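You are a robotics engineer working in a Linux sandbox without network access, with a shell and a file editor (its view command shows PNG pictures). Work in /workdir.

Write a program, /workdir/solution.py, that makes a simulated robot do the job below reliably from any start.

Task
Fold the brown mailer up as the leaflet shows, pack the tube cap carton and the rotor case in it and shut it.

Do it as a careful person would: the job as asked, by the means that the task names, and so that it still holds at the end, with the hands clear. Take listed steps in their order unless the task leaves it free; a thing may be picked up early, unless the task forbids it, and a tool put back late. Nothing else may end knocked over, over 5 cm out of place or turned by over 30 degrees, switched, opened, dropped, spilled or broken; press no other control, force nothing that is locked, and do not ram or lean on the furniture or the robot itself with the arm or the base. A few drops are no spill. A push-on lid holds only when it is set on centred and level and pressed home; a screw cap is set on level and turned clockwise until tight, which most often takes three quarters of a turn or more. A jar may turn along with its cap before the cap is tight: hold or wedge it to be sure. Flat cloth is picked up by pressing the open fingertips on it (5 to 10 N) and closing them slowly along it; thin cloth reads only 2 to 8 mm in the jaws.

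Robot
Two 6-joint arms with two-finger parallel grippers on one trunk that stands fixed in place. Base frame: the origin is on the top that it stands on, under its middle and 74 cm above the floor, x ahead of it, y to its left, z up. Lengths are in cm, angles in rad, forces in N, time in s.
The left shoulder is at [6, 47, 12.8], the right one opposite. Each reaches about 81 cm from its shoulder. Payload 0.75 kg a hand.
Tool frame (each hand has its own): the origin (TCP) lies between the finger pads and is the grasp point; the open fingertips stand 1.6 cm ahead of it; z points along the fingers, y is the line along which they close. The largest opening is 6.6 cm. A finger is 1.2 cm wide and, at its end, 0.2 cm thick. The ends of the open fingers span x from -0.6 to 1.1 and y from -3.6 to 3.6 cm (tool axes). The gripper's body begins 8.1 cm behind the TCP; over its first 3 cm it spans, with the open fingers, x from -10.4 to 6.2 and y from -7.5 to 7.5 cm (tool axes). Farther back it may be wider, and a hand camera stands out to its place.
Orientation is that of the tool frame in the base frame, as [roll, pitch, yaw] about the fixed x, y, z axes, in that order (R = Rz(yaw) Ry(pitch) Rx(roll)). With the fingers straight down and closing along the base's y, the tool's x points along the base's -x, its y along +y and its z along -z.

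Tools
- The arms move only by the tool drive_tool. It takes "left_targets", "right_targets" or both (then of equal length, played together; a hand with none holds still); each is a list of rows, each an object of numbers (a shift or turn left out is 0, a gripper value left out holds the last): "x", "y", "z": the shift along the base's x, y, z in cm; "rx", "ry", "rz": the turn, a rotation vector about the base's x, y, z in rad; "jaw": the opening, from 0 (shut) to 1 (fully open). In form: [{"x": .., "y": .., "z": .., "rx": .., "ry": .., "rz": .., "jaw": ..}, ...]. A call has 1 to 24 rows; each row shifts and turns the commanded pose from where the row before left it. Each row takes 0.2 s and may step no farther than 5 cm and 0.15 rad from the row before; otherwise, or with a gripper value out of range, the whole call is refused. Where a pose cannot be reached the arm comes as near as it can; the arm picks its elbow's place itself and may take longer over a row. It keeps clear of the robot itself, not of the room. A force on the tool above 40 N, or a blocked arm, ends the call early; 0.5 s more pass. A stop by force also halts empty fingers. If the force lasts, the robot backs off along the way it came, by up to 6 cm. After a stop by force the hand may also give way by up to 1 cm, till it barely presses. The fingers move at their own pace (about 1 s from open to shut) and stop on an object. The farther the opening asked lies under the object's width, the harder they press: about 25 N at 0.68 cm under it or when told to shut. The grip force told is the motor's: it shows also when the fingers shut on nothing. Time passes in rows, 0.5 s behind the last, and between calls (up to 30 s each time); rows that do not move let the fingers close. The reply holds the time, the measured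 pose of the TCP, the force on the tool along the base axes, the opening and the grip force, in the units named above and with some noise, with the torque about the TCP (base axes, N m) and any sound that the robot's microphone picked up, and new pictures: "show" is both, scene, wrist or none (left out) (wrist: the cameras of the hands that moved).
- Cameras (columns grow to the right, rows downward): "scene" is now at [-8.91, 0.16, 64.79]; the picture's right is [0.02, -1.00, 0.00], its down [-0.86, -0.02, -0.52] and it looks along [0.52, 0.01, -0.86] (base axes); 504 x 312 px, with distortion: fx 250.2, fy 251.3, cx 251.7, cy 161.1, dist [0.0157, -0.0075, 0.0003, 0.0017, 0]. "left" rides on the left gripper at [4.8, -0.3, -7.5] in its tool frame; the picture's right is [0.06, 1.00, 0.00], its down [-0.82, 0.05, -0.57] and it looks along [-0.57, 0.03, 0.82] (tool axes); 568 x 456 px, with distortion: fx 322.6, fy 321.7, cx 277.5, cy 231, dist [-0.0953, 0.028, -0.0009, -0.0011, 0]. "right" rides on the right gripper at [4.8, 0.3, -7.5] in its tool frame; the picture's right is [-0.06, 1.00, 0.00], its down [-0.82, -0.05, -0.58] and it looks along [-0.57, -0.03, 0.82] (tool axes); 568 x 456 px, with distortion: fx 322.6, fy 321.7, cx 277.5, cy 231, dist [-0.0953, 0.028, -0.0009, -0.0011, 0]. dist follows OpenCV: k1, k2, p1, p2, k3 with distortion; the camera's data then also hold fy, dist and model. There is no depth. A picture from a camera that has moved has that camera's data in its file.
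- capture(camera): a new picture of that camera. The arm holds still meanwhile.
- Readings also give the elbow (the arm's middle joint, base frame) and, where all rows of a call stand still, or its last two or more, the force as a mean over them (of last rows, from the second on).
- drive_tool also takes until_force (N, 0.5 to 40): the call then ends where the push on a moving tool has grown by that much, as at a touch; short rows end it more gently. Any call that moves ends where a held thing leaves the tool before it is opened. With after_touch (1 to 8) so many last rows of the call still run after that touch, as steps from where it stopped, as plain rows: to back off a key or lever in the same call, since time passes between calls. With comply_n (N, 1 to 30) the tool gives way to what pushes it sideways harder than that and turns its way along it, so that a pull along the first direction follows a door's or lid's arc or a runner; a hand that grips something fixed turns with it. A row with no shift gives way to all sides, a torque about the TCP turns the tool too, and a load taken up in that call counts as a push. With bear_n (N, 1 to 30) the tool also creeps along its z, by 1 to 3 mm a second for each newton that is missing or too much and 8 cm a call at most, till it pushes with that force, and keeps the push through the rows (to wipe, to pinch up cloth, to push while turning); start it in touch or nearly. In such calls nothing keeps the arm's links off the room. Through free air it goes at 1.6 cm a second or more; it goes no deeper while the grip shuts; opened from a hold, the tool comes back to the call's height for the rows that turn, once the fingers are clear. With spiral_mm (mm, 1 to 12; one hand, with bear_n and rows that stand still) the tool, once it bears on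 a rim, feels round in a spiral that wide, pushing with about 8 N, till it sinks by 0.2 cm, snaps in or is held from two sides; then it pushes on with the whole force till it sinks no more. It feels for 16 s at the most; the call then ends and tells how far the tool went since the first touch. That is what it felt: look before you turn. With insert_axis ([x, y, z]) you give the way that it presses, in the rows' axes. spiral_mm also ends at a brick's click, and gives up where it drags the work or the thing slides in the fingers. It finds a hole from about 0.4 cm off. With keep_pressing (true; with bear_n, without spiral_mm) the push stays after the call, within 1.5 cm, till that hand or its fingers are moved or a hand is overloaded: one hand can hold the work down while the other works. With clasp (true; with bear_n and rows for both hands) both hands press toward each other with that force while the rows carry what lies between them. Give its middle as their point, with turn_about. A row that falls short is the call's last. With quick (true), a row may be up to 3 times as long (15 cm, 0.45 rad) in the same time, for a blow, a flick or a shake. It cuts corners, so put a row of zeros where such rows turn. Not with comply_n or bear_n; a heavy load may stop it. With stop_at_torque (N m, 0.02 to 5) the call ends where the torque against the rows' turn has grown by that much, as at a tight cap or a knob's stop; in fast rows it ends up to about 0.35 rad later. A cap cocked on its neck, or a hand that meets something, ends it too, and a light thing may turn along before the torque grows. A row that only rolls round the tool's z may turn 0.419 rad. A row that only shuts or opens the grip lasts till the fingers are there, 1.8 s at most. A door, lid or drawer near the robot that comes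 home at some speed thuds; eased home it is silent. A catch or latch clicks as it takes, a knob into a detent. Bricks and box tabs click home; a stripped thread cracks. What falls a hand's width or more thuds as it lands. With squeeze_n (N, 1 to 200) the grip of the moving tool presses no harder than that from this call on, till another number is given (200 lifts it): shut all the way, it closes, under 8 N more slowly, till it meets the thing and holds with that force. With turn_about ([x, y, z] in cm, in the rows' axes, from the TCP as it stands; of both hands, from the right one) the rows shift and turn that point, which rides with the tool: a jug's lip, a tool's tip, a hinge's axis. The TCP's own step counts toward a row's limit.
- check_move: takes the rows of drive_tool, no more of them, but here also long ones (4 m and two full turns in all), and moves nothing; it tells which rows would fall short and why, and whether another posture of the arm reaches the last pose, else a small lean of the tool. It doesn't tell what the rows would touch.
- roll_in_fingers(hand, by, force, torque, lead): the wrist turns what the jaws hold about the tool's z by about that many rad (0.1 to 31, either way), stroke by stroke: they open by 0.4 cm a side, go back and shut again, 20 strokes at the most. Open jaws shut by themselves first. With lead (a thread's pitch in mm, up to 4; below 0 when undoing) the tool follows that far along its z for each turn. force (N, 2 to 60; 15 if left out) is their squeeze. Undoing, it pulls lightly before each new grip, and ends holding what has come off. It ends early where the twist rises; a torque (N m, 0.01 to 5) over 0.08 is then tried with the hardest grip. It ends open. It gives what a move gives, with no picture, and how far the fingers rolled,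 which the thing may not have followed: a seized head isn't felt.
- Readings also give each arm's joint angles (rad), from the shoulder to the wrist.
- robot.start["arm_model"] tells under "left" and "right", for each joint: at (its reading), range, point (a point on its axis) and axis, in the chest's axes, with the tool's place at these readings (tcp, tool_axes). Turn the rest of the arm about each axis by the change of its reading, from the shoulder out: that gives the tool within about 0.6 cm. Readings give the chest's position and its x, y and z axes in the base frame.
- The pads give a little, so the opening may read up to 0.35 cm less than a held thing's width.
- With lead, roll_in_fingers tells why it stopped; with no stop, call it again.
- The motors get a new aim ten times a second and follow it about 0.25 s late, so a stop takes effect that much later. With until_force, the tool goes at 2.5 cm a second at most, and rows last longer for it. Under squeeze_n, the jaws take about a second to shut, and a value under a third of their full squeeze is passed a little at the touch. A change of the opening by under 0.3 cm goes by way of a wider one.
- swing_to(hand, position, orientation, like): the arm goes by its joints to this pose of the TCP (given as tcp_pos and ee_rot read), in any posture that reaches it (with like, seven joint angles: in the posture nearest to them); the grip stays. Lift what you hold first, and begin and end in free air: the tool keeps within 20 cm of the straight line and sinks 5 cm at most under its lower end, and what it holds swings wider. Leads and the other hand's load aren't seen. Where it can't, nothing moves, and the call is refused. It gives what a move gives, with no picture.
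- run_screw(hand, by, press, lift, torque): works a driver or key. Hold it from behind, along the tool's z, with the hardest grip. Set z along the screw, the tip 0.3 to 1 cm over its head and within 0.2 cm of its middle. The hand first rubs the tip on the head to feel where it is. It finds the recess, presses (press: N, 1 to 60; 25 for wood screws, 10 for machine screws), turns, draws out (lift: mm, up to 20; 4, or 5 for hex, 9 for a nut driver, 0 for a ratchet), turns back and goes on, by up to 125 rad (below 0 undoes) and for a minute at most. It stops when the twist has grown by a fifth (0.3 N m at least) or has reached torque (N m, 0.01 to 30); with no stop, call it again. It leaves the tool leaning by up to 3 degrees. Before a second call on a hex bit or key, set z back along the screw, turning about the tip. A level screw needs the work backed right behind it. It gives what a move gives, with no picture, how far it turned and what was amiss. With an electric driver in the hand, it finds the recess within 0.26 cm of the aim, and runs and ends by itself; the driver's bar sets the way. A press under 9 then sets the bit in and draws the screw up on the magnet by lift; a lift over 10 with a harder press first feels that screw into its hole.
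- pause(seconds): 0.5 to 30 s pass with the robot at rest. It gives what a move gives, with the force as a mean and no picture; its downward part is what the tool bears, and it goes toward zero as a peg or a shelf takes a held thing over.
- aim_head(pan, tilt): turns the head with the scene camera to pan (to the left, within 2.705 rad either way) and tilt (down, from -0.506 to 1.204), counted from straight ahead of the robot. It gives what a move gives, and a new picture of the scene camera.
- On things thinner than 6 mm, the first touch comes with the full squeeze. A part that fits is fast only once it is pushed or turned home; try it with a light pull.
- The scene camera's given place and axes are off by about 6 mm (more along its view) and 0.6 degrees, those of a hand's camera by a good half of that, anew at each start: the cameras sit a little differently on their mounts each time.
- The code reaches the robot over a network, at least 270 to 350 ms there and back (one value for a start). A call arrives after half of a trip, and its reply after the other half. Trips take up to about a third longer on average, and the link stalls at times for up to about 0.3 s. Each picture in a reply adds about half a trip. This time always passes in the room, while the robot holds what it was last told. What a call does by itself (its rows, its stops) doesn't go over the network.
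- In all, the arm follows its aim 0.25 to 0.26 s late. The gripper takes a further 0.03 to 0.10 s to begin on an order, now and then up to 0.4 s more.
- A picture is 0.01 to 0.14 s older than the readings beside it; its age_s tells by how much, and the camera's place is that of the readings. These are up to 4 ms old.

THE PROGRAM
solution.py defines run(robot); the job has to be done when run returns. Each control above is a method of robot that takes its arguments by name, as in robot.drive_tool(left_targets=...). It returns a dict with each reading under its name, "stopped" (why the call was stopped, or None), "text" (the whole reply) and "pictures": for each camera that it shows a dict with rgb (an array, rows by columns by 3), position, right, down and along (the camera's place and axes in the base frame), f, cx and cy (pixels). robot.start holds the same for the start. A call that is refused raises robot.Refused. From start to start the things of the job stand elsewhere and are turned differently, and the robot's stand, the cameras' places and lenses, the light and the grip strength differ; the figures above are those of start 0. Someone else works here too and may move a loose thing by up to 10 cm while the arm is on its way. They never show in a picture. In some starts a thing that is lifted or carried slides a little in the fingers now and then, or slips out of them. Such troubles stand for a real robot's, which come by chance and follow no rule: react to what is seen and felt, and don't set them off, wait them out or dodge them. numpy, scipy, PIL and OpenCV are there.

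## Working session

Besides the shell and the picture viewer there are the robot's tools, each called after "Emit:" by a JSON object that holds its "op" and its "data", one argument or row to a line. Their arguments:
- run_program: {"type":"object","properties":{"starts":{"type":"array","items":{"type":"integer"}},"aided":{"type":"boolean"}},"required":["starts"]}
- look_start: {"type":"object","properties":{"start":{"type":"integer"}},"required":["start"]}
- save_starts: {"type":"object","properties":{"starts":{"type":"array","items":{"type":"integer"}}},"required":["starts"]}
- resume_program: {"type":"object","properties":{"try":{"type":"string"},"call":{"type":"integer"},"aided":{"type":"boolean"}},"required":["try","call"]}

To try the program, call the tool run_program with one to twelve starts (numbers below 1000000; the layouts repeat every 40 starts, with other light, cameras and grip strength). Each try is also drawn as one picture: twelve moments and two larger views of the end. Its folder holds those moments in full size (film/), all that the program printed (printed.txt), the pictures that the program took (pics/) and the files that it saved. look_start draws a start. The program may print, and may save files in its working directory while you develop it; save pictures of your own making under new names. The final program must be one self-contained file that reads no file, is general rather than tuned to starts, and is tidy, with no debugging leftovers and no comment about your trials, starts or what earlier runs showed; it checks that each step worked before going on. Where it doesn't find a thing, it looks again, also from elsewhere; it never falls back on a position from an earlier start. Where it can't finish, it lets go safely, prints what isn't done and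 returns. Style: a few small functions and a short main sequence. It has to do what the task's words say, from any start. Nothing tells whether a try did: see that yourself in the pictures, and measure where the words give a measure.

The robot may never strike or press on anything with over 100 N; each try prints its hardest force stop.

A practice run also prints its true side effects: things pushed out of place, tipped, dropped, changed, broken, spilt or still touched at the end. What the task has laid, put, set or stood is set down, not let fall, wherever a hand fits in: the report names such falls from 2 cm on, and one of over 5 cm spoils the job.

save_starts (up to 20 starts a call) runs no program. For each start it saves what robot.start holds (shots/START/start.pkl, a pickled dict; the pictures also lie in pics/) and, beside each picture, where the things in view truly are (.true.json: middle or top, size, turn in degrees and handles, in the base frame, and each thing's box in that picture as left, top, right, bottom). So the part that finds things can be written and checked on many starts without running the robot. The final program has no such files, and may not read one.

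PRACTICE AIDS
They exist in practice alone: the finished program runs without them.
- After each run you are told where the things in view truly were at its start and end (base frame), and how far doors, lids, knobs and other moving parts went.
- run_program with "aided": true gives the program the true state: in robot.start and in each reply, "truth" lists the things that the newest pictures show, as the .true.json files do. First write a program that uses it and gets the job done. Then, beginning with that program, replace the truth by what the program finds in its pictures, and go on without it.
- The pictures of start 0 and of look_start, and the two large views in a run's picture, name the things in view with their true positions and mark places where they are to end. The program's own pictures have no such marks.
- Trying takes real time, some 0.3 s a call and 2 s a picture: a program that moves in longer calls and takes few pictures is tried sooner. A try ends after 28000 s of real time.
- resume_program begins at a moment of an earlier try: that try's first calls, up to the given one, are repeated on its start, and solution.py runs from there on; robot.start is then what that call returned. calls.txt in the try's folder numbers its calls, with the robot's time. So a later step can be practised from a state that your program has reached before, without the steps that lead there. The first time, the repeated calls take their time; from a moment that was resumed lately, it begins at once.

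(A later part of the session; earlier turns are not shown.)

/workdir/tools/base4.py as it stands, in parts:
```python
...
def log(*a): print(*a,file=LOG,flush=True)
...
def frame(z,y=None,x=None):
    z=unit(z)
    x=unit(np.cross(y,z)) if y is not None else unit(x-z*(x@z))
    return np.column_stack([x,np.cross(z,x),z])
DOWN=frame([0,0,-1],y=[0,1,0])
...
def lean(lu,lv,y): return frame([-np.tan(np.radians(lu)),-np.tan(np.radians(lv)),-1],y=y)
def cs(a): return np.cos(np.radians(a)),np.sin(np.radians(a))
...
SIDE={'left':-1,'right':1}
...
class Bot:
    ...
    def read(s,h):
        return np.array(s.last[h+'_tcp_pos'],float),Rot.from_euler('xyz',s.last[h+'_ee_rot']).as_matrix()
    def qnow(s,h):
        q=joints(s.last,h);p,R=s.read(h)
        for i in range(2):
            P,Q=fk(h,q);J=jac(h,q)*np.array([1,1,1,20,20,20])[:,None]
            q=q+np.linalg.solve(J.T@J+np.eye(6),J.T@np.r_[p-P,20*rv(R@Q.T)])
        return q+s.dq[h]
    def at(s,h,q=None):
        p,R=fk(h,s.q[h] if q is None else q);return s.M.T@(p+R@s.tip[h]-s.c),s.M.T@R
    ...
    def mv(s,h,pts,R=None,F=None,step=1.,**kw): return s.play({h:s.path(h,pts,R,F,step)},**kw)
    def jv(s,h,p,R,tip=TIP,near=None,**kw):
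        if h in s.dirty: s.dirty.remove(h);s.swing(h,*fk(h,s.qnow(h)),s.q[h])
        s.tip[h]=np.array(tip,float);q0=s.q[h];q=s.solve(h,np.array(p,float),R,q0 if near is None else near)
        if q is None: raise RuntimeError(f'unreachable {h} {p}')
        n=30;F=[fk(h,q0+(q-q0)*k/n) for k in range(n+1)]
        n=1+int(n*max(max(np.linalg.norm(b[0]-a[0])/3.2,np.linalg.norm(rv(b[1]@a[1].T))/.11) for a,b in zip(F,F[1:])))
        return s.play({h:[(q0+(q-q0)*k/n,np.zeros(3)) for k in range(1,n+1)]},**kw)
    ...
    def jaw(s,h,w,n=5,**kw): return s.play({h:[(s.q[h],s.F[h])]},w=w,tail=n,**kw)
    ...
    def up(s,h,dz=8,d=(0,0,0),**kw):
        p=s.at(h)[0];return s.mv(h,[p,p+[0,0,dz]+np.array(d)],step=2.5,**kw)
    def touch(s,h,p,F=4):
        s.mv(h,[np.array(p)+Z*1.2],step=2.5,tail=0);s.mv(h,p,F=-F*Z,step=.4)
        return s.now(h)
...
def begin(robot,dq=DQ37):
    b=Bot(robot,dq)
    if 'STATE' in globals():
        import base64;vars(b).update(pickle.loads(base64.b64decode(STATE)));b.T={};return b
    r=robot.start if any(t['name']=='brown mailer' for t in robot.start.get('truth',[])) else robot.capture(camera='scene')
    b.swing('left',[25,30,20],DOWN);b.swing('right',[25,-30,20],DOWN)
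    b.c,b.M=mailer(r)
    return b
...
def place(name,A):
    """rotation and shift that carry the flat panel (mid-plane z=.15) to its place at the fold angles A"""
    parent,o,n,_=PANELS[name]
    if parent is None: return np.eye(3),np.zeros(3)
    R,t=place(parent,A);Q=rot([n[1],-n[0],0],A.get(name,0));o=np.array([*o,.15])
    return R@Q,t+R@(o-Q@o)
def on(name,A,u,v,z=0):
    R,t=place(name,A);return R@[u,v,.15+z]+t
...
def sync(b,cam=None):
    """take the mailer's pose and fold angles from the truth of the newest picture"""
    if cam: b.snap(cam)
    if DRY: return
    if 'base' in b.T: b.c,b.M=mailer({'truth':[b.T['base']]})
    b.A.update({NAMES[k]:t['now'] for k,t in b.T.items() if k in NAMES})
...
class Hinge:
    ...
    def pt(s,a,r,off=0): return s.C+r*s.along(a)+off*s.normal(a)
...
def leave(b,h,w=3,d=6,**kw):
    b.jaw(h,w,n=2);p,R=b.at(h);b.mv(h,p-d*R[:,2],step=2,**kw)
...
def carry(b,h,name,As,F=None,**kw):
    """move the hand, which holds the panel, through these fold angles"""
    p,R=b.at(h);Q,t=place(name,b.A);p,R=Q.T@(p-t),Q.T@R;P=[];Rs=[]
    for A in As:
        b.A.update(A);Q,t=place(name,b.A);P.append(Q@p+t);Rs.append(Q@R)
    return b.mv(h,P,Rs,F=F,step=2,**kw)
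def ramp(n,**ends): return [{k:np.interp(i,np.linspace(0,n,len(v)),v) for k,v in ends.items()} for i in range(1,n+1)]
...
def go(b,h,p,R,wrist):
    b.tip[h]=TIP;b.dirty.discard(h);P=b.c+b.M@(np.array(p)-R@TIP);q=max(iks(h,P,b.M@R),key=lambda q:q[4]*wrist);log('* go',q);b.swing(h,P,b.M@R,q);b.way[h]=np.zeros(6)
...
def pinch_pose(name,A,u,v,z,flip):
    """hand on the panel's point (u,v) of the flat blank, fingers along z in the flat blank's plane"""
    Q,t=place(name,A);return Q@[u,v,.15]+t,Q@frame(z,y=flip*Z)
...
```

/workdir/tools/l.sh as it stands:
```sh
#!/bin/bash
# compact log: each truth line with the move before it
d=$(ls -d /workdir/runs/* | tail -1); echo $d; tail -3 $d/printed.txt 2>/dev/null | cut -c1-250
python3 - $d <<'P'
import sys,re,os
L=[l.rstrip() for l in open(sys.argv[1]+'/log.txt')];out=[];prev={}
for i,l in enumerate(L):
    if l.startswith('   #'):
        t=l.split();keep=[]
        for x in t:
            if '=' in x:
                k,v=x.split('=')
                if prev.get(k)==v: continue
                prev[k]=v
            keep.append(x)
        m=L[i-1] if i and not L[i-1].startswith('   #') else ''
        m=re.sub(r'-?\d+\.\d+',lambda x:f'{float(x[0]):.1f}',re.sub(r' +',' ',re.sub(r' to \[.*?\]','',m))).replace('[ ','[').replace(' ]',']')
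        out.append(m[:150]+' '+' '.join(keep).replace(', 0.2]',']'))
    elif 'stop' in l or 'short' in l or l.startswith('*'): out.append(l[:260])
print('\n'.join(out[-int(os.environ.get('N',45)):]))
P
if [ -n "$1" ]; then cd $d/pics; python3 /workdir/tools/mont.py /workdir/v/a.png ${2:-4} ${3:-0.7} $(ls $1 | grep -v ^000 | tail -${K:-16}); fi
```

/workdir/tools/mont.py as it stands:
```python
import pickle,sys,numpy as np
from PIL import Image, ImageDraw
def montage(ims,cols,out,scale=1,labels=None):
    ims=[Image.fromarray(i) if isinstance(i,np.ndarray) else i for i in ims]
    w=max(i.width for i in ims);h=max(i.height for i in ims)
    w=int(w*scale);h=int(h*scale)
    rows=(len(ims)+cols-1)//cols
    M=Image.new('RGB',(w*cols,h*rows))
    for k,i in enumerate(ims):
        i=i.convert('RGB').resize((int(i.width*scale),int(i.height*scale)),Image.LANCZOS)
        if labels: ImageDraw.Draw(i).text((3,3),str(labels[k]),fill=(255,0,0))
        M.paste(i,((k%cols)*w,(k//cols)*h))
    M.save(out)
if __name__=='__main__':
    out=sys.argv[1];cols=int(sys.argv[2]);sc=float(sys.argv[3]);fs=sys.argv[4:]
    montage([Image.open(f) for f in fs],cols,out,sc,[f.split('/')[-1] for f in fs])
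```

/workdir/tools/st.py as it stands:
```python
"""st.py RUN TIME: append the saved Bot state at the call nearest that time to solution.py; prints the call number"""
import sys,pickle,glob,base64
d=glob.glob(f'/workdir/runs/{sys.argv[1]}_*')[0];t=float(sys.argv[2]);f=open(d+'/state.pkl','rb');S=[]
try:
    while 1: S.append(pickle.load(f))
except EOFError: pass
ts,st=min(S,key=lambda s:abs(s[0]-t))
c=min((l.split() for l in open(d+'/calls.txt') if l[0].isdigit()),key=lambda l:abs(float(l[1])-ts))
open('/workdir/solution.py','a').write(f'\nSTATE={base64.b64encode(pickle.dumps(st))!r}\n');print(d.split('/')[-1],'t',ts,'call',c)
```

```bash
cd /workdir; K=12 tools/l.sh '*right.png' 4 0.6
```

```text
/workdir/runs/054_start37
623 r err [0.1 -0.0 -0.0] push [-0.7 -0.6 0.1] F 6 w 6.0 #56 [24.2, 2.8] y93 t0 bearR=88 fearR=88 innerR=29 outerR=80 topR=57 bearL=89 fearL=89 innerL=90 wingL=8 outerL=90 topL=89
626 r err [0.1 0.0 -0.1] push [-0.6 -0.9 1.5] F 7 w 5.4 #57 [24.2, 2.8] y93 t0 bearR=90 fearR=90 innerR=32 outerR=90 topR=60
628 r err [0.2 -0.1 0.0] push [-0.5 2.2 -2.] F 9 w 5.2 #58 [24.2, 2.8] y93 t0 front=84 innerR=38 topR=73 fearL=90
631 r err [0.2 0.0 0.1] push [-0.8 1.2 0.1] F 6 w 3.8 #59 [24.3, 2.9] y93 t0 back=85 innerR=47 topR=90 fearL=91
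635 r err [0.2 0.0 -0.0] push [-1.3 -0.4 0.8] F 4 w 2.7 #60 [24.3, 3.0] y93 t0 innerR=65 fearL=90
638 r err [0.2 0.2 0.4] push [-0.6 -1.9 -4.2] F 6 w 2.1 #61 [24.3, 3.0, 0.1] y93 t0 bearR=89 fearR=89 innerR=72 outerR=89 topR=91
640 r err [0.2 0.0 0.5] push [-0.9 -0.6 -10.] F 5 w 0.8 #62 [24.3, 3.0] y93 t0 bearR=90 fearR=90 innerR=111 outerR=90 topR=69
642 r err [0. -0.1 -0.1] push [-0.2 -0.6 -7.8] F 20 w 1.0 heard: click #63 [24.4, 3.0] y93 t0 innerR=100 topR=80
644 r err [0.3 -0.3 -0.2] push [-0.6 -0. -5.5] F 19 w 1.6 #64 [24.5, 3.0] y94 t0 innerR=92 topR=88
646 r err [0.0 0.0 -0.1] push [-0.9 -1. 1.2] F 9 w 3.0 #65 [24.5, 3.0] y94 t0 bearR=89 fearR=89 topR=87
649 r err [0.0 0.1 -0.1] push [-0.5 -1.1 0.3] F 4 w 3.0 #66 [24.5, 3.0] y94 t0 lid=-25
```

```bash
cd /workdir
cat >> tools/base4.py <<'E'
def hold_front(b,h,ln=35,F=8):
    s=-SIDE[h];p,R=pinch_pose('front',b.A,9.0,2.8*s,[-cs(ln)[0],-s*cs(ln)[1],0],-s)
    b.jv(h,p-6*R[:,2],R,w=3);b.mv(h,p,step=2);b.jaw(h,0,squeeze_n=200);b.mv(h,p,F=-F*Z)
def fold_flap(b,h,peak=135,cycles=1,flip=1,tilt=15,show='wrist'):
    s=-SIDE[h];p,R=pinch_pose('flap',b.A,-24.0,5.0*s,[cs(tilt)[1],-s*cs(tilt)[0],0],flip)
    b.jv(h,p-9*R[:,2],R,w=5);b.mv(h,p,step=2,show=show);b.jaw(h,0,show=show);a0=b.A['flap'];rest=.6*(peak-14)
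    carry(b,h,'flap',ramp(20,flap=(a0,peak)),show=show)
    for i in range(cycles-1): carry(b,h,'flap',ramp(18,flap=(peak,rest,peak)),show=show)
    carry(b,h,'flap',ramp(8,flap=(peak,rest)))
    leave(b,h,w=2.5,d=9,show=show)
def fold_wing(b,h,flip,peak=180,tilt=25,show='wrist',u=-15.5,r=4.0):
    s=-SIDE[h];Q,t=place('lid',b.A);H=Hinge([u,7.2*s,.15],s*V)
    def pose(a,back=0):
        yaw=np.interp(a,[0,110],[35,0]);d=-s*V*cs(yaw)[0]+Z*cs(yaw)[1];y=Z*cs(yaw)[0]+s*V*cs(yaw)[1]
        T=H.pt(a,r,-np.interp(a,[40,110],[.35,.15])-back);w=max(T[2]+np.interp(a,[80,130],[1,0]),0)
        return Q@(T-y*w/2)+t,Q@frame(d*cs(tilt)[0]+U*cs(tilt)[1],y=flip*y),w
    p,R,w=pose(b.A.get('wing'+'RL'[s>0],0),1.5);b.jv(h,p-6*R[:,2],R,w=w);b.mv(h,p,step=2)
    for A in (np.linspace(10,60,7),np.linspace(67,120,8),np.linspace(127,min(peak,170),7)):
        P=[pose(a) for a in A];b.mv(h,[x[0] for x in P],[x[1] for x in P],w=[x[2] for x in P],step=2,show=show)
    if peak>170: b.jaw(h,0,show=show)
    P=[pose(a) for a in np.linspace(160,95,7)];b.mv(h,[x[0] for x in P],[x[1] for x in P],w=[x[2] for x in P],step=2)
    p,R=b.at(h);b.mv(h,p-7*R[:,2],step=2,show=show)
E
cat tools/base4.py - > solution.py <<'E'
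def run(robot):
    b=begin(robot)
    b.up('right',8,d=[0,-10,0]);b.up('left',8,d=[0,12,0],w=6.6);b.jv('left',[3,28,18],DOWN);b.jv('right',[3,-28,18],DOWN,show='scene')
    b.A.update(front=84,back=85,lid=-25,flap=-20,wingL=8,wingR=1,**{n+k:90 for n in ('outer','top','inner','fear','bear') for k in 'LR'});sync(b)
    log('*',b.A['flap'])
    hold_front(b,'right')
    fold_flap(b,'left',flip=FL)
    fold_wing(b,'left',FW)
E
python3 tools/st.py 054 649; cp solution.py /tmp/s.py; for f in "1 1" "-1 -1" "1 -1"; do set -- $f; sed "s/flip=FL/flip=$1/; s/'left',FW/'left',$2/" /tmp/s.py > solution.py; echo == $f; python3 tools/dry.py shots/37/start.pkl | cut -c1-200 | tail -n +2; done
```

```text
054_start37 t 648.9 call ['256', '648.9', 's', 'drive_tool']
== 1 1
20 hold_front:466 r [ 5.6 -2.8  4. ] {f:front: -0.1}
21 hold_front:466 r [ 5.6 -2.8  4. ] {f:front: -0.1}
33 fold_flap:469 l [-13.    5.   16.6] {f:flap: -0.1}
path:108 < mv:112 < carry:295 < fold_flap:470 < run:492 < <module>:55 RuntimeError('unreachable left [-11.63   5.    17.47] [ 1.45 -0.27  2.61 -3.05  0.55  2.59] [ 1.42 -0.27  2.61  0.01 -0.52 -0.42]'
== -1 -1
20 hold_front:466 r [ 5.6 -2.8  4. ] {f:front: -0.1}
21 hold_front:466 r [ 5.6 -2.8  4. ] {f:front: -0.1}
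38 fold_flap:469 l [-13.    5.   16.6] {f:flap: -0.1}
path:108 < mv:112 < carry:295 < fold_flap:470 < run:492 < <module>:55 RuntimeError('unreachable left [-11.63   5.    17.47] [ 1.45 -0.27  2.61 -3.05  0.55 -0.55] [ 1.42 -0.27  2.61  0.01 -0.52  2.72]'
== 1 -1
20 hold_front:466 r [ 5.6 -2.8  4. ] {f:front: -0.1}
21 hold_front:466 r [ 5.6 -2.8  4. ] {f:front: -0.1}
33 fold_flap:469 l [-13.    5.   16.6] {f:flap: -0.1}
path:108 < mv:112 < carry:295 < fold_flap:470 < run:492 < <module>:55 RuntimeError('unreachable left [-11.63   5.    17.47] [ 1.45 -0.27  2.61 -3.05  0.55  2.59] [ 1.42 -0.27  2.61  0.01 -0.52 -0.42]'
```

```bash
cd /workdir; python3 - <<'E'
s=open('tools/base4.py').read()
s=s.replace("b.jv(h,p-9*R[:,2],R,w=5);b.mv(h,p,step=2,show=show);b.jaw(h,0,show=show);a0","go(b,h,p-12*R[:,2],R,-1);b.mv(h,p-9*R[:,2],w=5);b.mv(h,p,step=2,show=show);b.jaw(h,0,show=show);a0")
open('tools/base4.py','w').write(s)
t=open('/tmp/s.py').read();t=t[t.index('def run(robot)'):]
open('/tmp/s.py','w').write(s+t)
E
for f in "1 1" "-1 -1" "1 -1"; do set -- $f; sed "s/flip=FL/flip=$1/; s/'left',FW/'left',$2/" /tmp/s.py > solution.py; echo == $f; python3 tools/dry.py shots/37/start.pkl | cut -c1-200 | tail -n +3; done
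```

```text
== 1 1
21 hold_front:466 r [ 5.6 -2.8  4. ] {f:front: -0.1}
27 fold_flap:469 l [-13.    5.   16.6] {f:flap: -0.2}
37 carry:295 l [-7.7  5.  13.8] {f:flap: -0.2, f:wingL: -0.1}
41 carry:295 l [-8.6  5.  16.8] {f:flap: -0.1, f:wingL: -0.1}
56 fold_wing:482 l [-6.9  8.8 10.5] {f:wingL: -0.1}
58 fold_wing:482 l [-6.5  5.3 10.7] {f:lid: 0.2, f:wingL: 0.2}
61 fold_wing:482 l [-7.6  3.3 10. ] {f:lid: -0.1, B:wingL: 0.6, f:wingL: -0.1}
63 fold_wing:483 l [-7.6  3.3 10. ] {f:lid: -0.1, B:wingL: 0.6, f:wingL: -0.1}
65 fold_wing:484 l [-6.5  6.8 10.7] {f:lid: -0.1, B:wingL: 0.7, f:wingL: -0.1}
== -1 -1
21 hold_front:466 r [ 5.6 -2.8  4. ] {f:front: -0.1}
27 fold_flap:469 l [-13.    5.   16.6] {f:flap: -0.2}
path:108 < mv:112 < carry:295 < fold_flap:470 < run:492 < <module>:55 RuntimeError('unreachable left [-11.24   5.    17.58] [ 1.37 -0.28  2.6  -0.17 -0.5   3.  ] [ 1.34 -0.28  2.59  2.88  0.5  -0.  ]'
== 1 -1
21 hold_front:466 r [ 5.6 -2.8  4. ] {f:front: -0.1}
27 fold_flap:469 l [-13.    5.   16.6] {f:flap: -0.2}
37 carry:295 l [-7.7  5.  13.8] {f:flap: -0.2, f:wingL: -0.1}
41 carry:295 l [-8.6  5.  16.8] {f:flap: -0.1, f:wingL: -0.1}
52 fold_wing:480 l [-12.8  16.   10. ] {table: -0.4}
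53 fold_wing:480 l [-9.  11.4  9.2] {table: -1.2}
56 fold_wing:482 l [-6.9  8.8 10.5] {table: -0.6, f:wingL: -0.1}
58 fold_wing:482 l [-6.5  5.3 10.7] {f:lid: 0.2, f:wingL: 0.2}
61 fold_wing:482 l [-7.6  3.3 10. ] {f:lid: -0.1, B:wingL: 0.6, f:wingL: -0.1}
63 fold_wing:483 l [-7.6  3.3 10. ] {f:lid: -0.1, B:wingL: 0.6, f:wingL: -0.1}
65 fold_wing:484 l [-6.5  6.8 10.7] {f:lid: -0.1, B:wingL: 0.7, f:wingL: -0.1}
```

```bash
cd /workdir; sed "s/flip=FL/flip=1,peak=128/; s/'left',FW/'left',1/" /tmp/s.py > solution.py
```

```text
(no output)
```

Emit:
{"op": "resume_program", "data": {
  "try": "054_start37",
  "call": 256,
  "aided": true
}}

```text
start 37: the program ran to its end; ended at 724 s after 26 calls; force stops 0; side effects: mailer front is still touched; picture: runs/055_start37/film.png
truly, at the start (base frame, cm): brown mailer middle [22.7, 2.4, 0.2], turned 95.0 degrees; tube cap carton middle [18.8, 30.3, 0.9], turned 23.0 degrees; brown mailer inside top [22.3, 2.3, 0.3], turned 95.0 degrees; rotor case middle [18.2, -29.6, 0.9], turned 30.0 degrees; brown mailer left wall top middle [24.0, -12.2, 0.2], turned to -0.0 degrees (shut 90.0, open 0.0); brown mailer left outer wall middle [23.7, -8.9, 0.2], turned to -0.0 degrees (shut 90.0, open 0.0); brown mailer left inner wall middle [24.3, -15.3, 0.2], turned to -0.0 degrees (shut 90.0, open 0.0); brown mailer left front ear middle [31.6, -7.1, 0.2], turned to -0.0 degrees (shut 90.0, open 0.0); brown mailer left back ear middle [15.7, -8.6, 0.2], turned to 0.0 degrees (shut 90.0, open 0.0); brown mailer front wall middle [30.7, 3.1, 0.2], turned to 0.0 degrees (shut 90.0, open 0.0); brown mailer right front ear middle [29.7, 13.3, 0.2], turned to -0.0 degrees (shut 90.0, open 0.0);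 brown mailer back wall middle [14.6, 1.6, 0.2], turned to -0.0 degrees (shut 90.0, open 0.0); brown mailer right outer wall middle [21.7, 13.6, 0.2], turned to -0.0 degrees (shut 90.0, open 0.0); brown mailer right wall top middle [21.4, 16.9, 0.2], turned to -0.0 degrees (shut 90.0, open 0.0); brown mailer right inner wall middle [21.1, 20.1, 0.2], turned to -0.0 degrees (shut 90.0, open 0.0); brown mailer left lid wing middle [7.6, -8.4, 0.2], turned to 0.0 degrees (shut 90.0, open 0.0)
truly, at the end (base frame, cm): brown mailer middle [24.4, 2.8, 0.2], turned 95.0 degrees; tube cap carton middle [18.8, 30.3, 0.9], turned 23.0 degrees; rotor case middle [18.2, -29.6, 0.9], turned 30.0 degrees; brown mailer front wall middle [29.9, 3.2, 3.1], turned to 83.9 degrees (shut 90.0, open 0.0); brown mailer left front ear middle [28.3, -5.0, 3.2], turned to 89.4 degrees (shut 90.0, open 0.0); brown mailer left wall top middle [25.1, -5.2, 6.1], turned to 86.9 degrees (shut 90.0, open 0.0); brown mailer left inner wall middle [25.0, -4.9, 3.2], turned to 92.4 degrees (shut 90.0, open 0.0); brown mailer left outer wall middle [25.1, -5.6, 3.1], turned to 89.5 degrees (shut 90.0, open 0.0); brown mailer right lid wing middle [17.5, 9.1, 11.4], turned to 97.8 degrees (shut 90.0, open 0.0); brown mailer back wall middle [19.0, 2.3, 3.1], turned to 85.5 degrees (shut 90.0, open 0.0); brown mailer right front ear middle [27.0, 11.0, 3.2], turned to 89.4 degrees (shut 90.0, open 0.0); brown mailer right inner wall middle [23.8, 10.4, 3.2], turned to 90.7 degrees (shut 90.0, open 0.0); brown mailer right wall top middle [23.8, 10.8, 6.1], turned to 88.6 degrees (shut 90.0, open 0.0); brown mailer right back ear middle [20.6, 10.5, 3.1], turned to 89.4 degrees (shut 90.0, open 0.0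); brown mailer right outer wall middle [23.7, 11.1, 3.1], turned to 89.5 degrees (shut 90.0, open 0.0); brown mailer lid middle [16.3, 2.1, 10.3], turned to -26.4 degrees (shut 90.0, open 0.0)
truly, parts that move: brown mailer left wall top turns from 90 (shut) to 0 (open) degrees: -0 at the start, -0 to 91 on the way, 86.9 at the end; brown mailer left outer wall turns from 90 (shut) to 0 (open) degrees: -0 at the start, -0 to 90.5 on the way, 89.5 at the end; brown mailer left inner wall turns from 90 (shut) to 0 (open) degrees: -0 at the start, -0 to 110.8 on the way, 92.4 at the end; brown mailer left front ear turns from 90 (shut) to 0 (open) degrees: -0 at the start, -0 to 90.1 on the way, 89.4 at the end; brown mailer left back ear turns from 90 (shut) to 0 (open) degrees: 0 at the start, 0 to 90 on the way, 89.4 at the end; brown mailer front wall turns from 90 (shut) to 0 (open) degrees: 0 at the start, 0 to 85.1 on the way, 83.9 at the end; brown mailer right front ear turns from 90 (shut) to 0 (open) degrees: -0 at the start, -0 to 91 on the way, 89.4 at the end; brown mailer back wall turns from 90 (shut) to 0 (open) degrees: -0 at the start, -0 to 85.5 on the way, 85.5 at the end
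```

```bash
cd /workdir; K=12 tools/l.sh '*.png' 4 0.6
```

```text
/workdir/runs/055_start37
661 r err [-0.1 0.0 -0.2] push [0. -0.8 0.4] F 6 w 3.0 #67 [24.6, 2.7] y93 t0 bearR=89 fearR=89 innerR=92 outerR=90 topR=87 bearL=89 fearL=89 innerL=90 wingL=8 outerL=90 topL=89
* -20
* go [ 1.93 -0.78  2.92  1.08 -0.69 -1.74]
678 l err [0.1 0.0 -0.0] push [-1.8 14.2 2.2] F 4 w 5.0 #68 [24.6, 2.8] y93 t0 back=85 front=84 lid=-25 flap=-20
681 l err [0.1 -0.1 -0.0] push [-3.7 29.7 3.8] F 3 w 0.2 #69 [24.6, 2.8] y93 t0 lid=-26
691 l err [0.2 -0.0 0.3] push [-1.1 -4.4 -1.3] F 6 w 0.2 #70 [24.5, 2.8] y94 t0 lid=-22 wingL=-2 flap=125
700 l err [-0.1 0. -0.2] push [0.4 3.3 0.9] F 4 w 2.5 #71 [24.4, 2.9] y94 t0 wingL=7
711 l err [0.1 -0.0 -0.0] push [2.1 -9. -1.8] F 7 w 4.5 #72 [24.4, 2.9, 0.3] y94 t1 front=85 lid=-19 innerL=91 wingL=55
714 l err [0.1 0.1 -0.0] push [-2.7 -0.9 -1.1] F 5 w 3.9 #73 [24.4, 2.9] y94 t1 front=84 lid=-21 wingL=122 flap=66
717 l err [0.2 0.1 -0.1] push [-1.6 6.8 1.9] F 5 w 1.0 #74 [24.4, 2.8] y94 t0 back=86 lid=-23 wingL=171 flap=65
719 l err [0.1 -0.0 -0.1] push [-1.6 -1.1 0.6] F 6 w 0.7 #75 [24.4, 2.8] y95 t0 lid=-24 wingL=172
724 l err [-0. 0.1 -0.1] push [-0.8 6.5 1.] F 6 w 4.9 #76 [24.4, 2.8] y95 t0 wingL=98
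```

View /workdir/v/a.png

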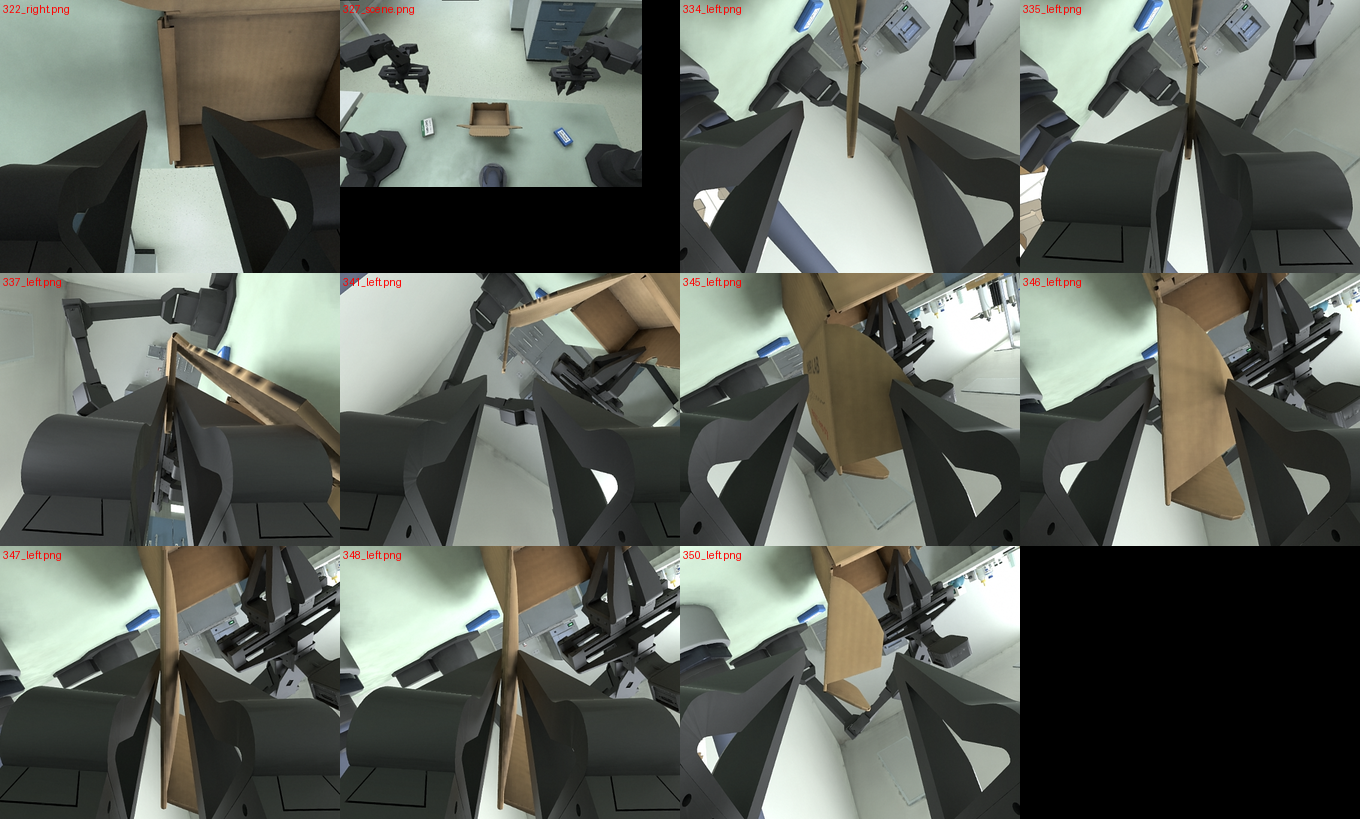

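```bash
cd /workdir
cat >> tools/base4.py <<'E'
def ridge_tip(b,h,F=15,ln=48,u=0):
    s=-SIDE[h];z=np.array([0,-s*cs(ln)[1],-cs(ln)[0]]);R=frame(z,x=-U)
    b.jv(h,[u,13*s,13],R,w=0);p=b.touch(h,[u,8.15*s,6.2]);b.mv(h,p,F=-F*Z)
def straddle(b,h,W,show='wrist',v=0,side=15,flip=1,first=True):
    """rows: lid, flap, hand lean, extra gap"""
    s=-SIDE[h]
    def pose(l,f,ln,g):
        A={**b.A,'lid':l,'flap':f};R=lean(ln,side*s,flip*U);y=R[:,1]*flip;z=R[:,2]
        C=on('lid',A,-20.98,v,-.2);e=on('lid',A,-17.3,v,-.15)-C
        if e@y>0: e=z*3.7
        p=C+e;Q,t=place('flap',A);n=-Q[:,2];o=on('flap',A,-22,v,-.15)
        w=min(6.6,((o-p)@n)/max(y@n,.05)+g);b.A.update(lid=l,flap=f)
        return p+y*w/2,R,w
    if first: p,R,w=pose(*W[0]);b.jv(h,p-1.5*U-6*R[:,2],R,w=w);b.mv(h,p-1.5*U,step=2)
    for seg in zip(W,W[1:]):
        P=[pose(*x) for x in np.linspace(*seg,8)[1:]];log('* w',[round(x[2],1) for x in P])
        b.mv(h,[x[0] for x in P],[x[1] for x in P],w=[x[2] for x in P],step=2,show=show)
E
cat tools/base4.py - > /tmp/s.py <<'E'
def run(robot):
    b=begin(robot)
    b.A.update(flap=65,wingL=98,lid=-25)
    b.mv('right',b.at('right')[0]);leave(b,'right',d=8);b.jv('right',[3,-28,18],DOWN)
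    go(b,'left',[3,24,20],DOWN,1)
    hold_front(b,'left')
    go(b,'right',[-8,-22,16],frame([0,1,-.4],y=U),-1)
    fold_wing(b,'right',-1,peak=165);b.A['wingR']=92
    b.mv('left',b.at('left')[0]);leave(b,'left',d=8);b.jv('left',[3,28,18],DOWN)
    go(b,'right',[0,-22,24],DOWN,1);sync(b,'scene')
    ridge_tip(b,'left')
    straddle(b,'right',[(-25,65,-15,3),(20,65,-15,3),(45,80,-5,0),(58,110,10,0),(72,104,12,0)],flip=FLIP,v=1)
E
python3 - <<'E'
import subprocess,shutil
shutil.copy('/tmp/s.py','/workdir/solution.py');print(subprocess.run('python3 tools/st.py 055 724',shell=True,capture_output=True,text=True).stdout);shutil.copy('/workdir/solution.py','/tmp/s.py')
E
for f in 1 -1; do sed "s/FLIP/$f/" /tmp/s.py > solution.py; echo == $f; python3 tools/dry.py shots/37/start.pkl | cut -c1-200 | tail -n +3; done; grep '^\* w' /tmp/dry/log.txt | sed 's/np.float64//g'
```

```text
055_start37 t 723.5 call ['282', '723.5', 's', 'drive_tool']

== 1
19 hold_front:466 l [5.6 2.8 4. ] {f:front: -0.1}
32 fold_wing:482 r [-6.9 -8.8 10.5] {f:wingR: -0.1}
35 fold_wing:482 r [-6.5 -5.3 10.7] {f:lid: 0.2, f:wingR: 0.2}
37 fold_wing:482 r [-7.5 -3.4 10.1] {f:lid: -0.0, B:wingR: 0.7, f:wingR: -0.0}
40 fold_wing:484 r [-6.5 -6.8 10.7] {f:lid: -0.0, B:wingR: 0.8, f:wingR: -0.0}
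43 run:511 l [5.6 2.8 4. ] {f:front: -0.1}
57 ridge_tip:488 l [-0.   8.1  6.2] {f:outerL: -0.1, f:topL: -0.1, f:innerL: 0.3}
59 ridge_tip:488 l [-0.   8.4  5.7] {f:outerL: -0.1, f:topL: -0.1, f:innerL: 0.3}
69 straddle:499 r [-9.7  0.2 17.5] {post: 0.1, q5x10: 0.1}
70 straddle:499 r [-8.2  1.7 11.9] {post: 0.6}
73 straddle:502 r [-1.   0.8 12.9] {lim: 0.9, f:lid: -0.0, f:flap: -0.1}
path:108 < mv:112 < straddle:502 < run:514 < <module>:55 RuntimeError('unreachable right [ 0.17  0.85 12.28] [ 1.26  0.41  1.33  3.03 -1.09 -0.3 ] [ 1.25  0.42  1.31 -0.08  1.1   2.81]')
== -1
19 hold_front:466 l [5.6 2.8 4. ] {f:front: -0.1}
32 fold_wing:482 r [-6.9 -8.8 10.5] {f:wingR: -0.1}
35 fold_wing:482 r [-6.5 -5.3 10.7] {f:lid: 0.2, f:wingR: 0.2}
37 fold_wing:482 r [-7.5 -3.4 10.1] {f:lid: -0.0, B:wingR: 0.7, f:wingR: -0.0}
40 fold_wing:484 r [-6.5 -6.8 10.7] {f:lid: -0.0, B:wingR: 0.8, f:wingR: -0.0}
43 run:511 l [5.6 2.8 4. ] {f:front: -0.1}
57 ridge_tip:488 l [-0.   8.1  6.2] {f:outerL: -0.1, f:topL: -0.1, f:innerL: 0.3}
59 ridge_tip:488 l [-0.   8.4  5.7] {f:outerL: -0.1, f:topL: -0.1, f:innerL: 0.3}
63 straddle:499 r [-9.7  0.2 17.5] {post: 0.1, f:flap: -0.1}
65 straddle:499 r [-8.2  1.7 11.9] {post: 0.6, B:flap: 0.8}
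67 straddle:502 r [-1.   0.8 12.9] {f:lid: -0.0, B:flap: 0.9, f:flap: -0.1}
70 straddle:502 r [ 1.5  0.9 11.2] {f:lid: -0.1, f:flap: -0.1}
72 straddle:502 r [1.3 1.1 9.6] {f:lid: -0.1, f:flap: -0.1}
74 straddle:502 r [2.  1.1 8.2] {f:lid: -0.1, f:flap: -0.0}
* w [6.6, 6.6, 6.6, 6.6, 6.6, 6.6, 6.6]
* w [6.6, 6.6, 6.6, 6.6, 6.6, 6.6, (6.6)]
* w [(6.1), (5.6), (5.2), (4.9), (4.6), (4.3), (4.1)]
* w [(4.1), (4.1), (4.1), (4.0), (4.0), (4.0), (4.0)]
```

```bash
cd /workdir; sed "s/FLIP/-1,side=20/; s/(-25,65,-15,3)/(-25,65,-8,3)/" /tmp/s.py > solution.py; python3 tools/dry.py shots/37/start.pkl | cut -c1-200 | tail -n 6
```

```text
63 straddle:499 r [-9.4  0.1 17.1] {f:flap: -0.1}
65 straddle:499 r [-8.6  2.1 11.5] {B:flap: 0.1}
67 straddle:502 r [-1.   0.7 12.8] {f:lid: -0.1, B:flap: -0.1, f:flap: -0.1}
70 straddle:502 r [ 1.5  0.9 11.1] {f:lid: -0.1, f:flap: -0.1}
72 straddle:502 r [1.3 1.1 9.6] {f:lid: -0.1, f:flap: -0.1}
74 straddle:502 r [2.  1.1 8.2] {f:lid: -0.1, f:flap: -0.1}
```

Emit:
{"op": "resume_program", "data": {
  "try": "055_start37",
  "call": 282,
  "aided": true
}}

```text
start 37: the program ran to its end; ended at 814 s after 34 calls; force stops 0; side effects: mailer lid is still touched; mailer flap is still touched; mailer right side is still touched; picture: runs/056_start37/film.png
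truly, at the start (base frame, cm): brown mailer middle [22.7, 2.4, 0.2], turned 95.0 degrees; tube cap carton middle [18.8, 30.3, 0.9], turned 23.0 degrees; brown mailer inside top [22.3, 2.3, 0.3], turned 95.0 degrees; rotor case middle [18.2, -29.6, 0.9], turned 30.0 degrees; brown mailer left wall top middle [24.0, -12.2, 0.2], turned to -0.0 degrees (shut 90.0, open 0.0); brown mailer left outer wall middle [23.7, -8.9, 0.2], turned to -0.0 degrees (shut 90.0, open 0.0); brown mailer left inner wall middle [24.3, -15.3, 0.2], turned to -0.0 degrees (shut 90.0, open 0.0); brown mailer left front ear middle [31.6, -7.1, 0.2], turned to -0.0 degrees (shut 90.0, open 0.0); brown mailer left back ear middle [15.7, -8.6, 0.2], turned to 0.0 degrees (shut 90.0, open 0.0); brown mailer front wall middle [30.7, 3.1, 0.2], turned to 0.0 degrees (shut 90.0, open 0.0); brown mailer right front ear middle [29.7, 13.3, 0.2], turned to -0.0 degrees (shut 90.0, open 0.0); brown mailer back wall middle [14.6, 1.6, 0.2], turned to -0.0 degrees (shut 90.0, open 0.0); brown mailer right outer wall middle [21.7, 13.6, 0.2], turned to -0.0 degrees (shut 90.0, open 0.0); brown mailer right wall top middle [21.4, 16.9, 0.2], turned to -0.0 degrees (shut 90.0, open 0.0); brown mailer right inner wall middle [21.1, 20.1, 0.2], turned to -0.0 degrees (shut 90.0, open 0.0); brown mailer left lid wing middle [7.6, -8.4, 0.2], turned to 0.0 degrees (shut 90.0, open 0.0)
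truly, at the end (base frame, cm): brown mailer middle [28.4, 3.9, 0.2], turned 115.0 degrees; tube cap carton middle [18.8, 30.3, 0.9], turned 23.0 degrees; rotor case middle [18.2, -29.6, 0.9], turned 30.0 degrees; brown mailer right wall top middle [25.1, 11.1, 6.1], turned to 88.1 degrees (shut 90.0, open 0.0); brown mailer tuck flap middle [30.2, 4.7, 14.6], turned to 73.5 degrees (shut 90.0, open 0.0); brown mailer right lid wing middle [24.7, 9.9, 9.6], turned to 95.2 degrees (shut 90.0, open 0.0); brown mailer right outer wall middle [24.9, 11.4, 3.1], turned to 90.4 degrees (shut 90.0, open 0.0); brown mailer lid middle [25.9, 2.7, 10.5], turned to 24.8 degrees (shut 90.0, open 0.0); brown mailer right back ear middle [22.5, 10.0, 2.9], turned to 90.0 degrees (shut 90.0, open 0.0); brown mailer front wall middle [33.1, 6.1, 3.1], turned to 88.8 degrees (shut 90.0, open 0.0); brown mailer left lid wing middle [29.9, -5.7, 10.5], turned to 3.7 degrees (shut 90.0, open 0.0); brown mailer left wall top middle [31.8, -3.3, 6.1], turned to 86.3 degrees (shut 90.0, open 0.0); brown mailer back wall middle [23.8, 1.8, 3.1], turned to 91.3 degrees (shut 90.0, open 0.0); brown mailer left inner wall middle [31.7, -3.0, 3.2], turned to 93.0 degrees (shut 90.0, open 0.0); brown mailer left front ear middle [34.5, -2.1, 3.0], turned to 89.4 degrees (shut 90.0, open 0.0); mailer leaflet middle [-18.2, 0.9, 13.3], turned 87.0 degrees
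truly, parts that move: brown mailer left wall top turns from 90 (shut) to 0 (open) degrees: -0 at the start, -0 to 87 on the way, 86.3 at the end; brown mailer left outer wall turns from 90 (shut) to 0 (open) degrees: -0 at the start, -0 to 89.5 on the way, 89.5 at the end; brown mailer left inner wall turns from 90 (shut) to 0 (open) degrees: -0 at the start, -0 to 93 on the way, 93 at the end; brown mailer left front ear turns from 90 (shut) to 0 (open) degrees: -0 at the start, -0 to 89.4 on the way, 89.4 at the end; brown mailer left back ear turns from 90 (shut) to 0 (open) degrees: 0 at the start, 0 to 89.4 on the way, 89.4 at the end; brown mailer front wall turns from 90 (shut) to 0 (open) degrees: 0 at the start, 0 to 88.9 on the way, 88.8 at the end; brown mailer right front ear turns from 90 (shut) to 0 (open) degrees: -0 at the start, -0 to 90 on the way, 89.4 at the end; brown mailer back wall turns from 90 (shut) to 0 (open) degrees: -0 at the start, -0 to 91.3 on the way, 91.3 at the end
```

```bash
cd /workdir; K=6 tools/l.sh '*.png' 3 0.7 | grep -v '^\* w'
```

```text
/workdir/runs/056_start37
* go [ 0.78 -0.24  1.87 -0.    1.51  0.83]
* go [ 0.52 -0.51  2.72 -1.63 -0.98 -2.1 ]
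764 r err [-0.4 0. -0.3] push [5.6 8.9 -2.8] F 7 w 4.5 #77 [24.7, 2.8, 0.5] y95 t4 back=88 front=88 bearR=89 innerR=93 wingR=11 outerR=90 topR=86 lid=-13 bearL=89 innerL=91 outerL=90 topL=88
767 r err [-0.4 -0.2 -0.3] push [0.4 -0.8 1.8] F 14 w 3.8 #78 [25.5, 3.0, 0.6] y97 t5 back=89 wingR=16 lid=-16 fearL=89 flap=65
769 r err [0.1 -0. -0.1] push [3.1 8. -1.9] F 5 w 1.3 #79 [25.6, 3.0, 0.5] y97 t4 fearR=89 wingR=4 lid=-19
774 r err [-0.0 0.0 -0.1] push [-2.3 -6.7 1.3] F 7 w 4.8 #80 [25.7, 2.8, 0.5] y99 t4 front=89 wingL=95
* go [ 0.95 -0.06  1.55  0.    1.65  0.9 ]
* go [0.9 -0.1 1.6 0. 1.6 0.9] #81 [27.6, 3.4] y110 t0 lid=-21
805 r err [-0.5 0.7 0.1] push [2.1 -1.5 1.9] F 7 w 6.6 #82 [27.6, 3.4] y111 t0 back=90 lid=5
808 r err [-1.2 0.7 1.] push [4.8 0.3 -4.9] F 21 w 6.6 #83 [27.8, 3.4, 0.3] y111 t1 back=91 lid=19 bearL=90 flap=62
811 r err [-0.7 0.5 1.7] push [3.4 2. -9.2] F 23 w 5.7 #84 [28.3, 3.8] y114 t0 flap=78
813 r err [-0.7 0.5 2.7] push [4.4 4.5 -13.7] F 31 w 6.0 #85 [28.4, 3.9] y115 t0 lid=25 flap=74
```

View /workdir/v/a.png

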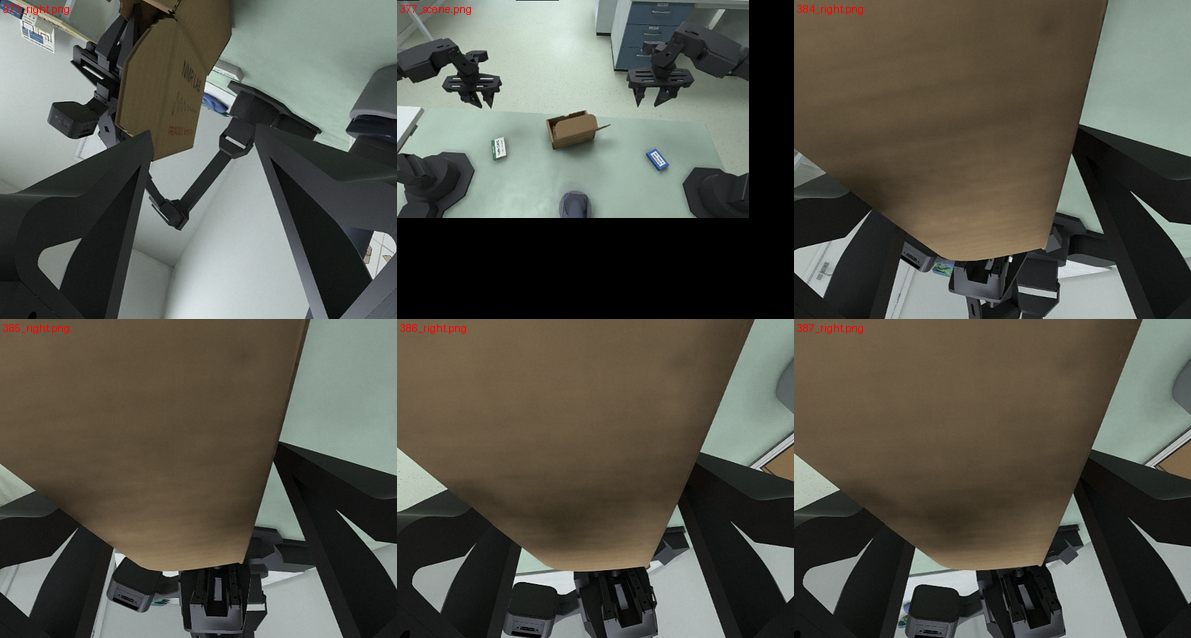

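```bash
cd /workdir
cat >> tools/base4.py <<'E'
def let_go(b,h,w=3,d=8,**kw):
    p,R=b.at(h,b.qnow(h));b.mv(h,p,R);leave(b,h,w,d,**kw)
def hold_front(b,h,ln=35,F=8):
    s=-SIDE[h];p,R=pinch_pose('front',b.A,9.0,2.8*s,[-cs(ln)[0],-s*cs(ln)[1],0],-s)
    b.jv(h,p-6*R[:,2],R,w=3);b.mv(h,p,step=2);b.jaw(h,0,squeeze_n=200);carry(b,h,'front',[{'front':91}],F=-F*Z)
def turn_wing(b,h,flip,peak=110,ln=45,show='wrist'):
    s=-SIDE[h];name='wing'+'RL'[s>0];a0=b.A[name];rest=.58*(peak-14)
    p,R=pinch_pose(name,b.A,-16.8,10.3*s,[cs(ln)[0],-s*cs(ln)[1],0],flip)
    b.jv(h,p-8*R[:,2],R,w=4);b.mv(h,p,step=2);b.jaw(h,0,show=show)
    carry(b,h,name,ramp(16,**{name:(a0,peak)}),show=show);carry(b,h,name,ramp(8,**{name:(peak,rest)}))
    leave(b,h,w=2.5,d=6,show=show)
def fold_wing(b,h,flip,peak=180,tilt=25,show='wrist',u=-15.5,r=3.8):
    s=-SIDE[h];Q,t=place('lid',b.A);H=Hinge([u,7.2*s,.15],s*V);name='wing'+'RL'[s>0]
    def pose(a,back=0):
        yaw=np.interp(a,[0,110],[35,0]);d=-s*V*cs(yaw)[0]+Z*cs(yaw)[1];y=Z*cs(yaw)[0]+s*V*cs(yaw)[1]
        T=H.pt(a,r,-np.interp(a,[40,110],[.35,.15])-back);w=max(T[2]+np.interp(a,[80,130],[1,0]),0)
        return Q@(T-y*w/2)+t,Q@frame(d*cs(tilt)[0]+U*cs(tilt)[1],y=flip*y),w
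    p,R,w=pose(b.A[name],1.5);b.jv(h,p-6*R[:,2],R,w=w);b.mv(h,p,step=2)
    for A in (np.linspace(b.A[name],120,10),np.linspace(127,min(peak,170),7)):
        P=[pose(a) for a in A];b.mv(h,[x[0] for x in P],[x[1] for x in P],w=[x[2] for x in P],step=2,show=show)
    P=[pose(a) for a in np.linspace(160,90,7)];b.mv(h,[x[0] for x in P],[x[1] for x in P],w=[x[2] for x in P],step=2)
    p,R=b.at(h);b.mv(h,p-7*R[:,2],step=2,show=show);b.A[name]=95
def lid_pose(b,h,l,off=0,at=7):
    s=-SIDE[h];k=np.interp(l,[-25,55],[0,1]);d=(1-k)*np.array([.57,-s*.76,-.3])+k*np.array([.3,-s*.5,-.8])
    return on('lid',{**b.A,'lid':l},-11.02-at,.5*s,-.35-off),frame(d,x=s*np.array([.8,s*.6,0]))
def push_lid(b,h,l1,show='wrist',F=None):
    P=[lid_pose(b,h,l) for l in np.linspace(b.A['lid'],l1,12)];b.A['lid']=l1
    b.mv(h,[x[0] for x in P],[x[1] for x in P],step=2,show=show,F=F)
def flap_pose(b,h,l,f,off=0,r=2.8):
    s=-SIDE[h];return on('flap',{**b.A,'lid':l,'flap':f},-20.98-r,1*s,-.3-off),frame([-.62,-s*.5,-.6],x=np.array([-.6,s*.8,0])*FB)
E
cat tools/base4.py - > solution.py <<'E'
FB=1
def run(robot):
    b=begin(robot)
    b.A.update(flap=65,wingL=98,lid=-25)
    let_go(b,'right');b.jv('right',[3,-28,18],DOWN)
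    go(b,'left',[3,24,20],DOWN,1);sync(b,'scene')
    hold_front(b,'left')
    turn_wing(b,'right',FT)
    go(b,'right',[-8,-22,16],frame([0,1,-.4],y=U),-1)
    fold_wing(b,'right',-1,peak=168)
    let_go(b,'left');b.jv('left',[3,28,18],DOWN,show='scene');sync(b)
E
python3 tools/st.py 055 724; cp solution.py /tmp/s.py
for f in 1 -1; do sed "s/,FT)/,$f)/" /tmp/s.py > solution.py; echo == $f; python3 tools/dry.py shots/37/start.pkl | cut -c1-200 | tail -n +4; done
```

```text
055_start37 t 723.5 call ['282', '723.5', 's', 'drive_tool']
== 1
32 turn_wing:511 r [ -8.5 -10.3  11. ] {q5x10: 0.5}
34 turn_wing:511 r [ -8.5 -10.3  11. ] {q5x10: 0.5, f:wingR: -0.1}
path:108 < mv:112 < carry:295 < turn_wing:512 < run:540 < <module>:55 RuntimeError('unreachable right [ -8.2  -10.27  11.2 ] [ 1.36 -0.19  2.42 -1.27  0.12 -2.48] [ 1.33 -0.19  2.4  -0.58  0.1   3.04]
== -1
26 turn_wing:511 r [ -8.5 -10.3  11. ] {q5x10: 0.5}
28 turn_wing:511 r [ -8.5 -10.3  11. ] {q5x10: 0.5, f:wingR: -0.1}
36 carry:295 r [-6.  -6.1 12.4] {hand: 0.1, q5x10: 0.3, f:flap: -0.1, f:wingR: -0.1}
41 carry:295 r [-6.3 -8.9 12.3] {hand: 0.2, f:flap: 0.0, f:wingR: -0.1}
56 fold_wing:522 r [-6.6 -5.4 10.6] {f:lid: 0.1, f:wingR: -0.1}
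58 fold_wing:522 r [-7.6 -3.5 10.1] {f:lid: -0.1, f:wingR: -0.1}
60 fold_wing:523 r [-6.7 -7.1 10.6] {f:lid: -0.1, f:wingR: -0.1}
62 fold_wing:524 r [ -8.8 -13.4  12.8] {f:wingR: -0.1}
64 let_go:504 l [4.8 3.2 4.1] {f:front: -0.1}
```

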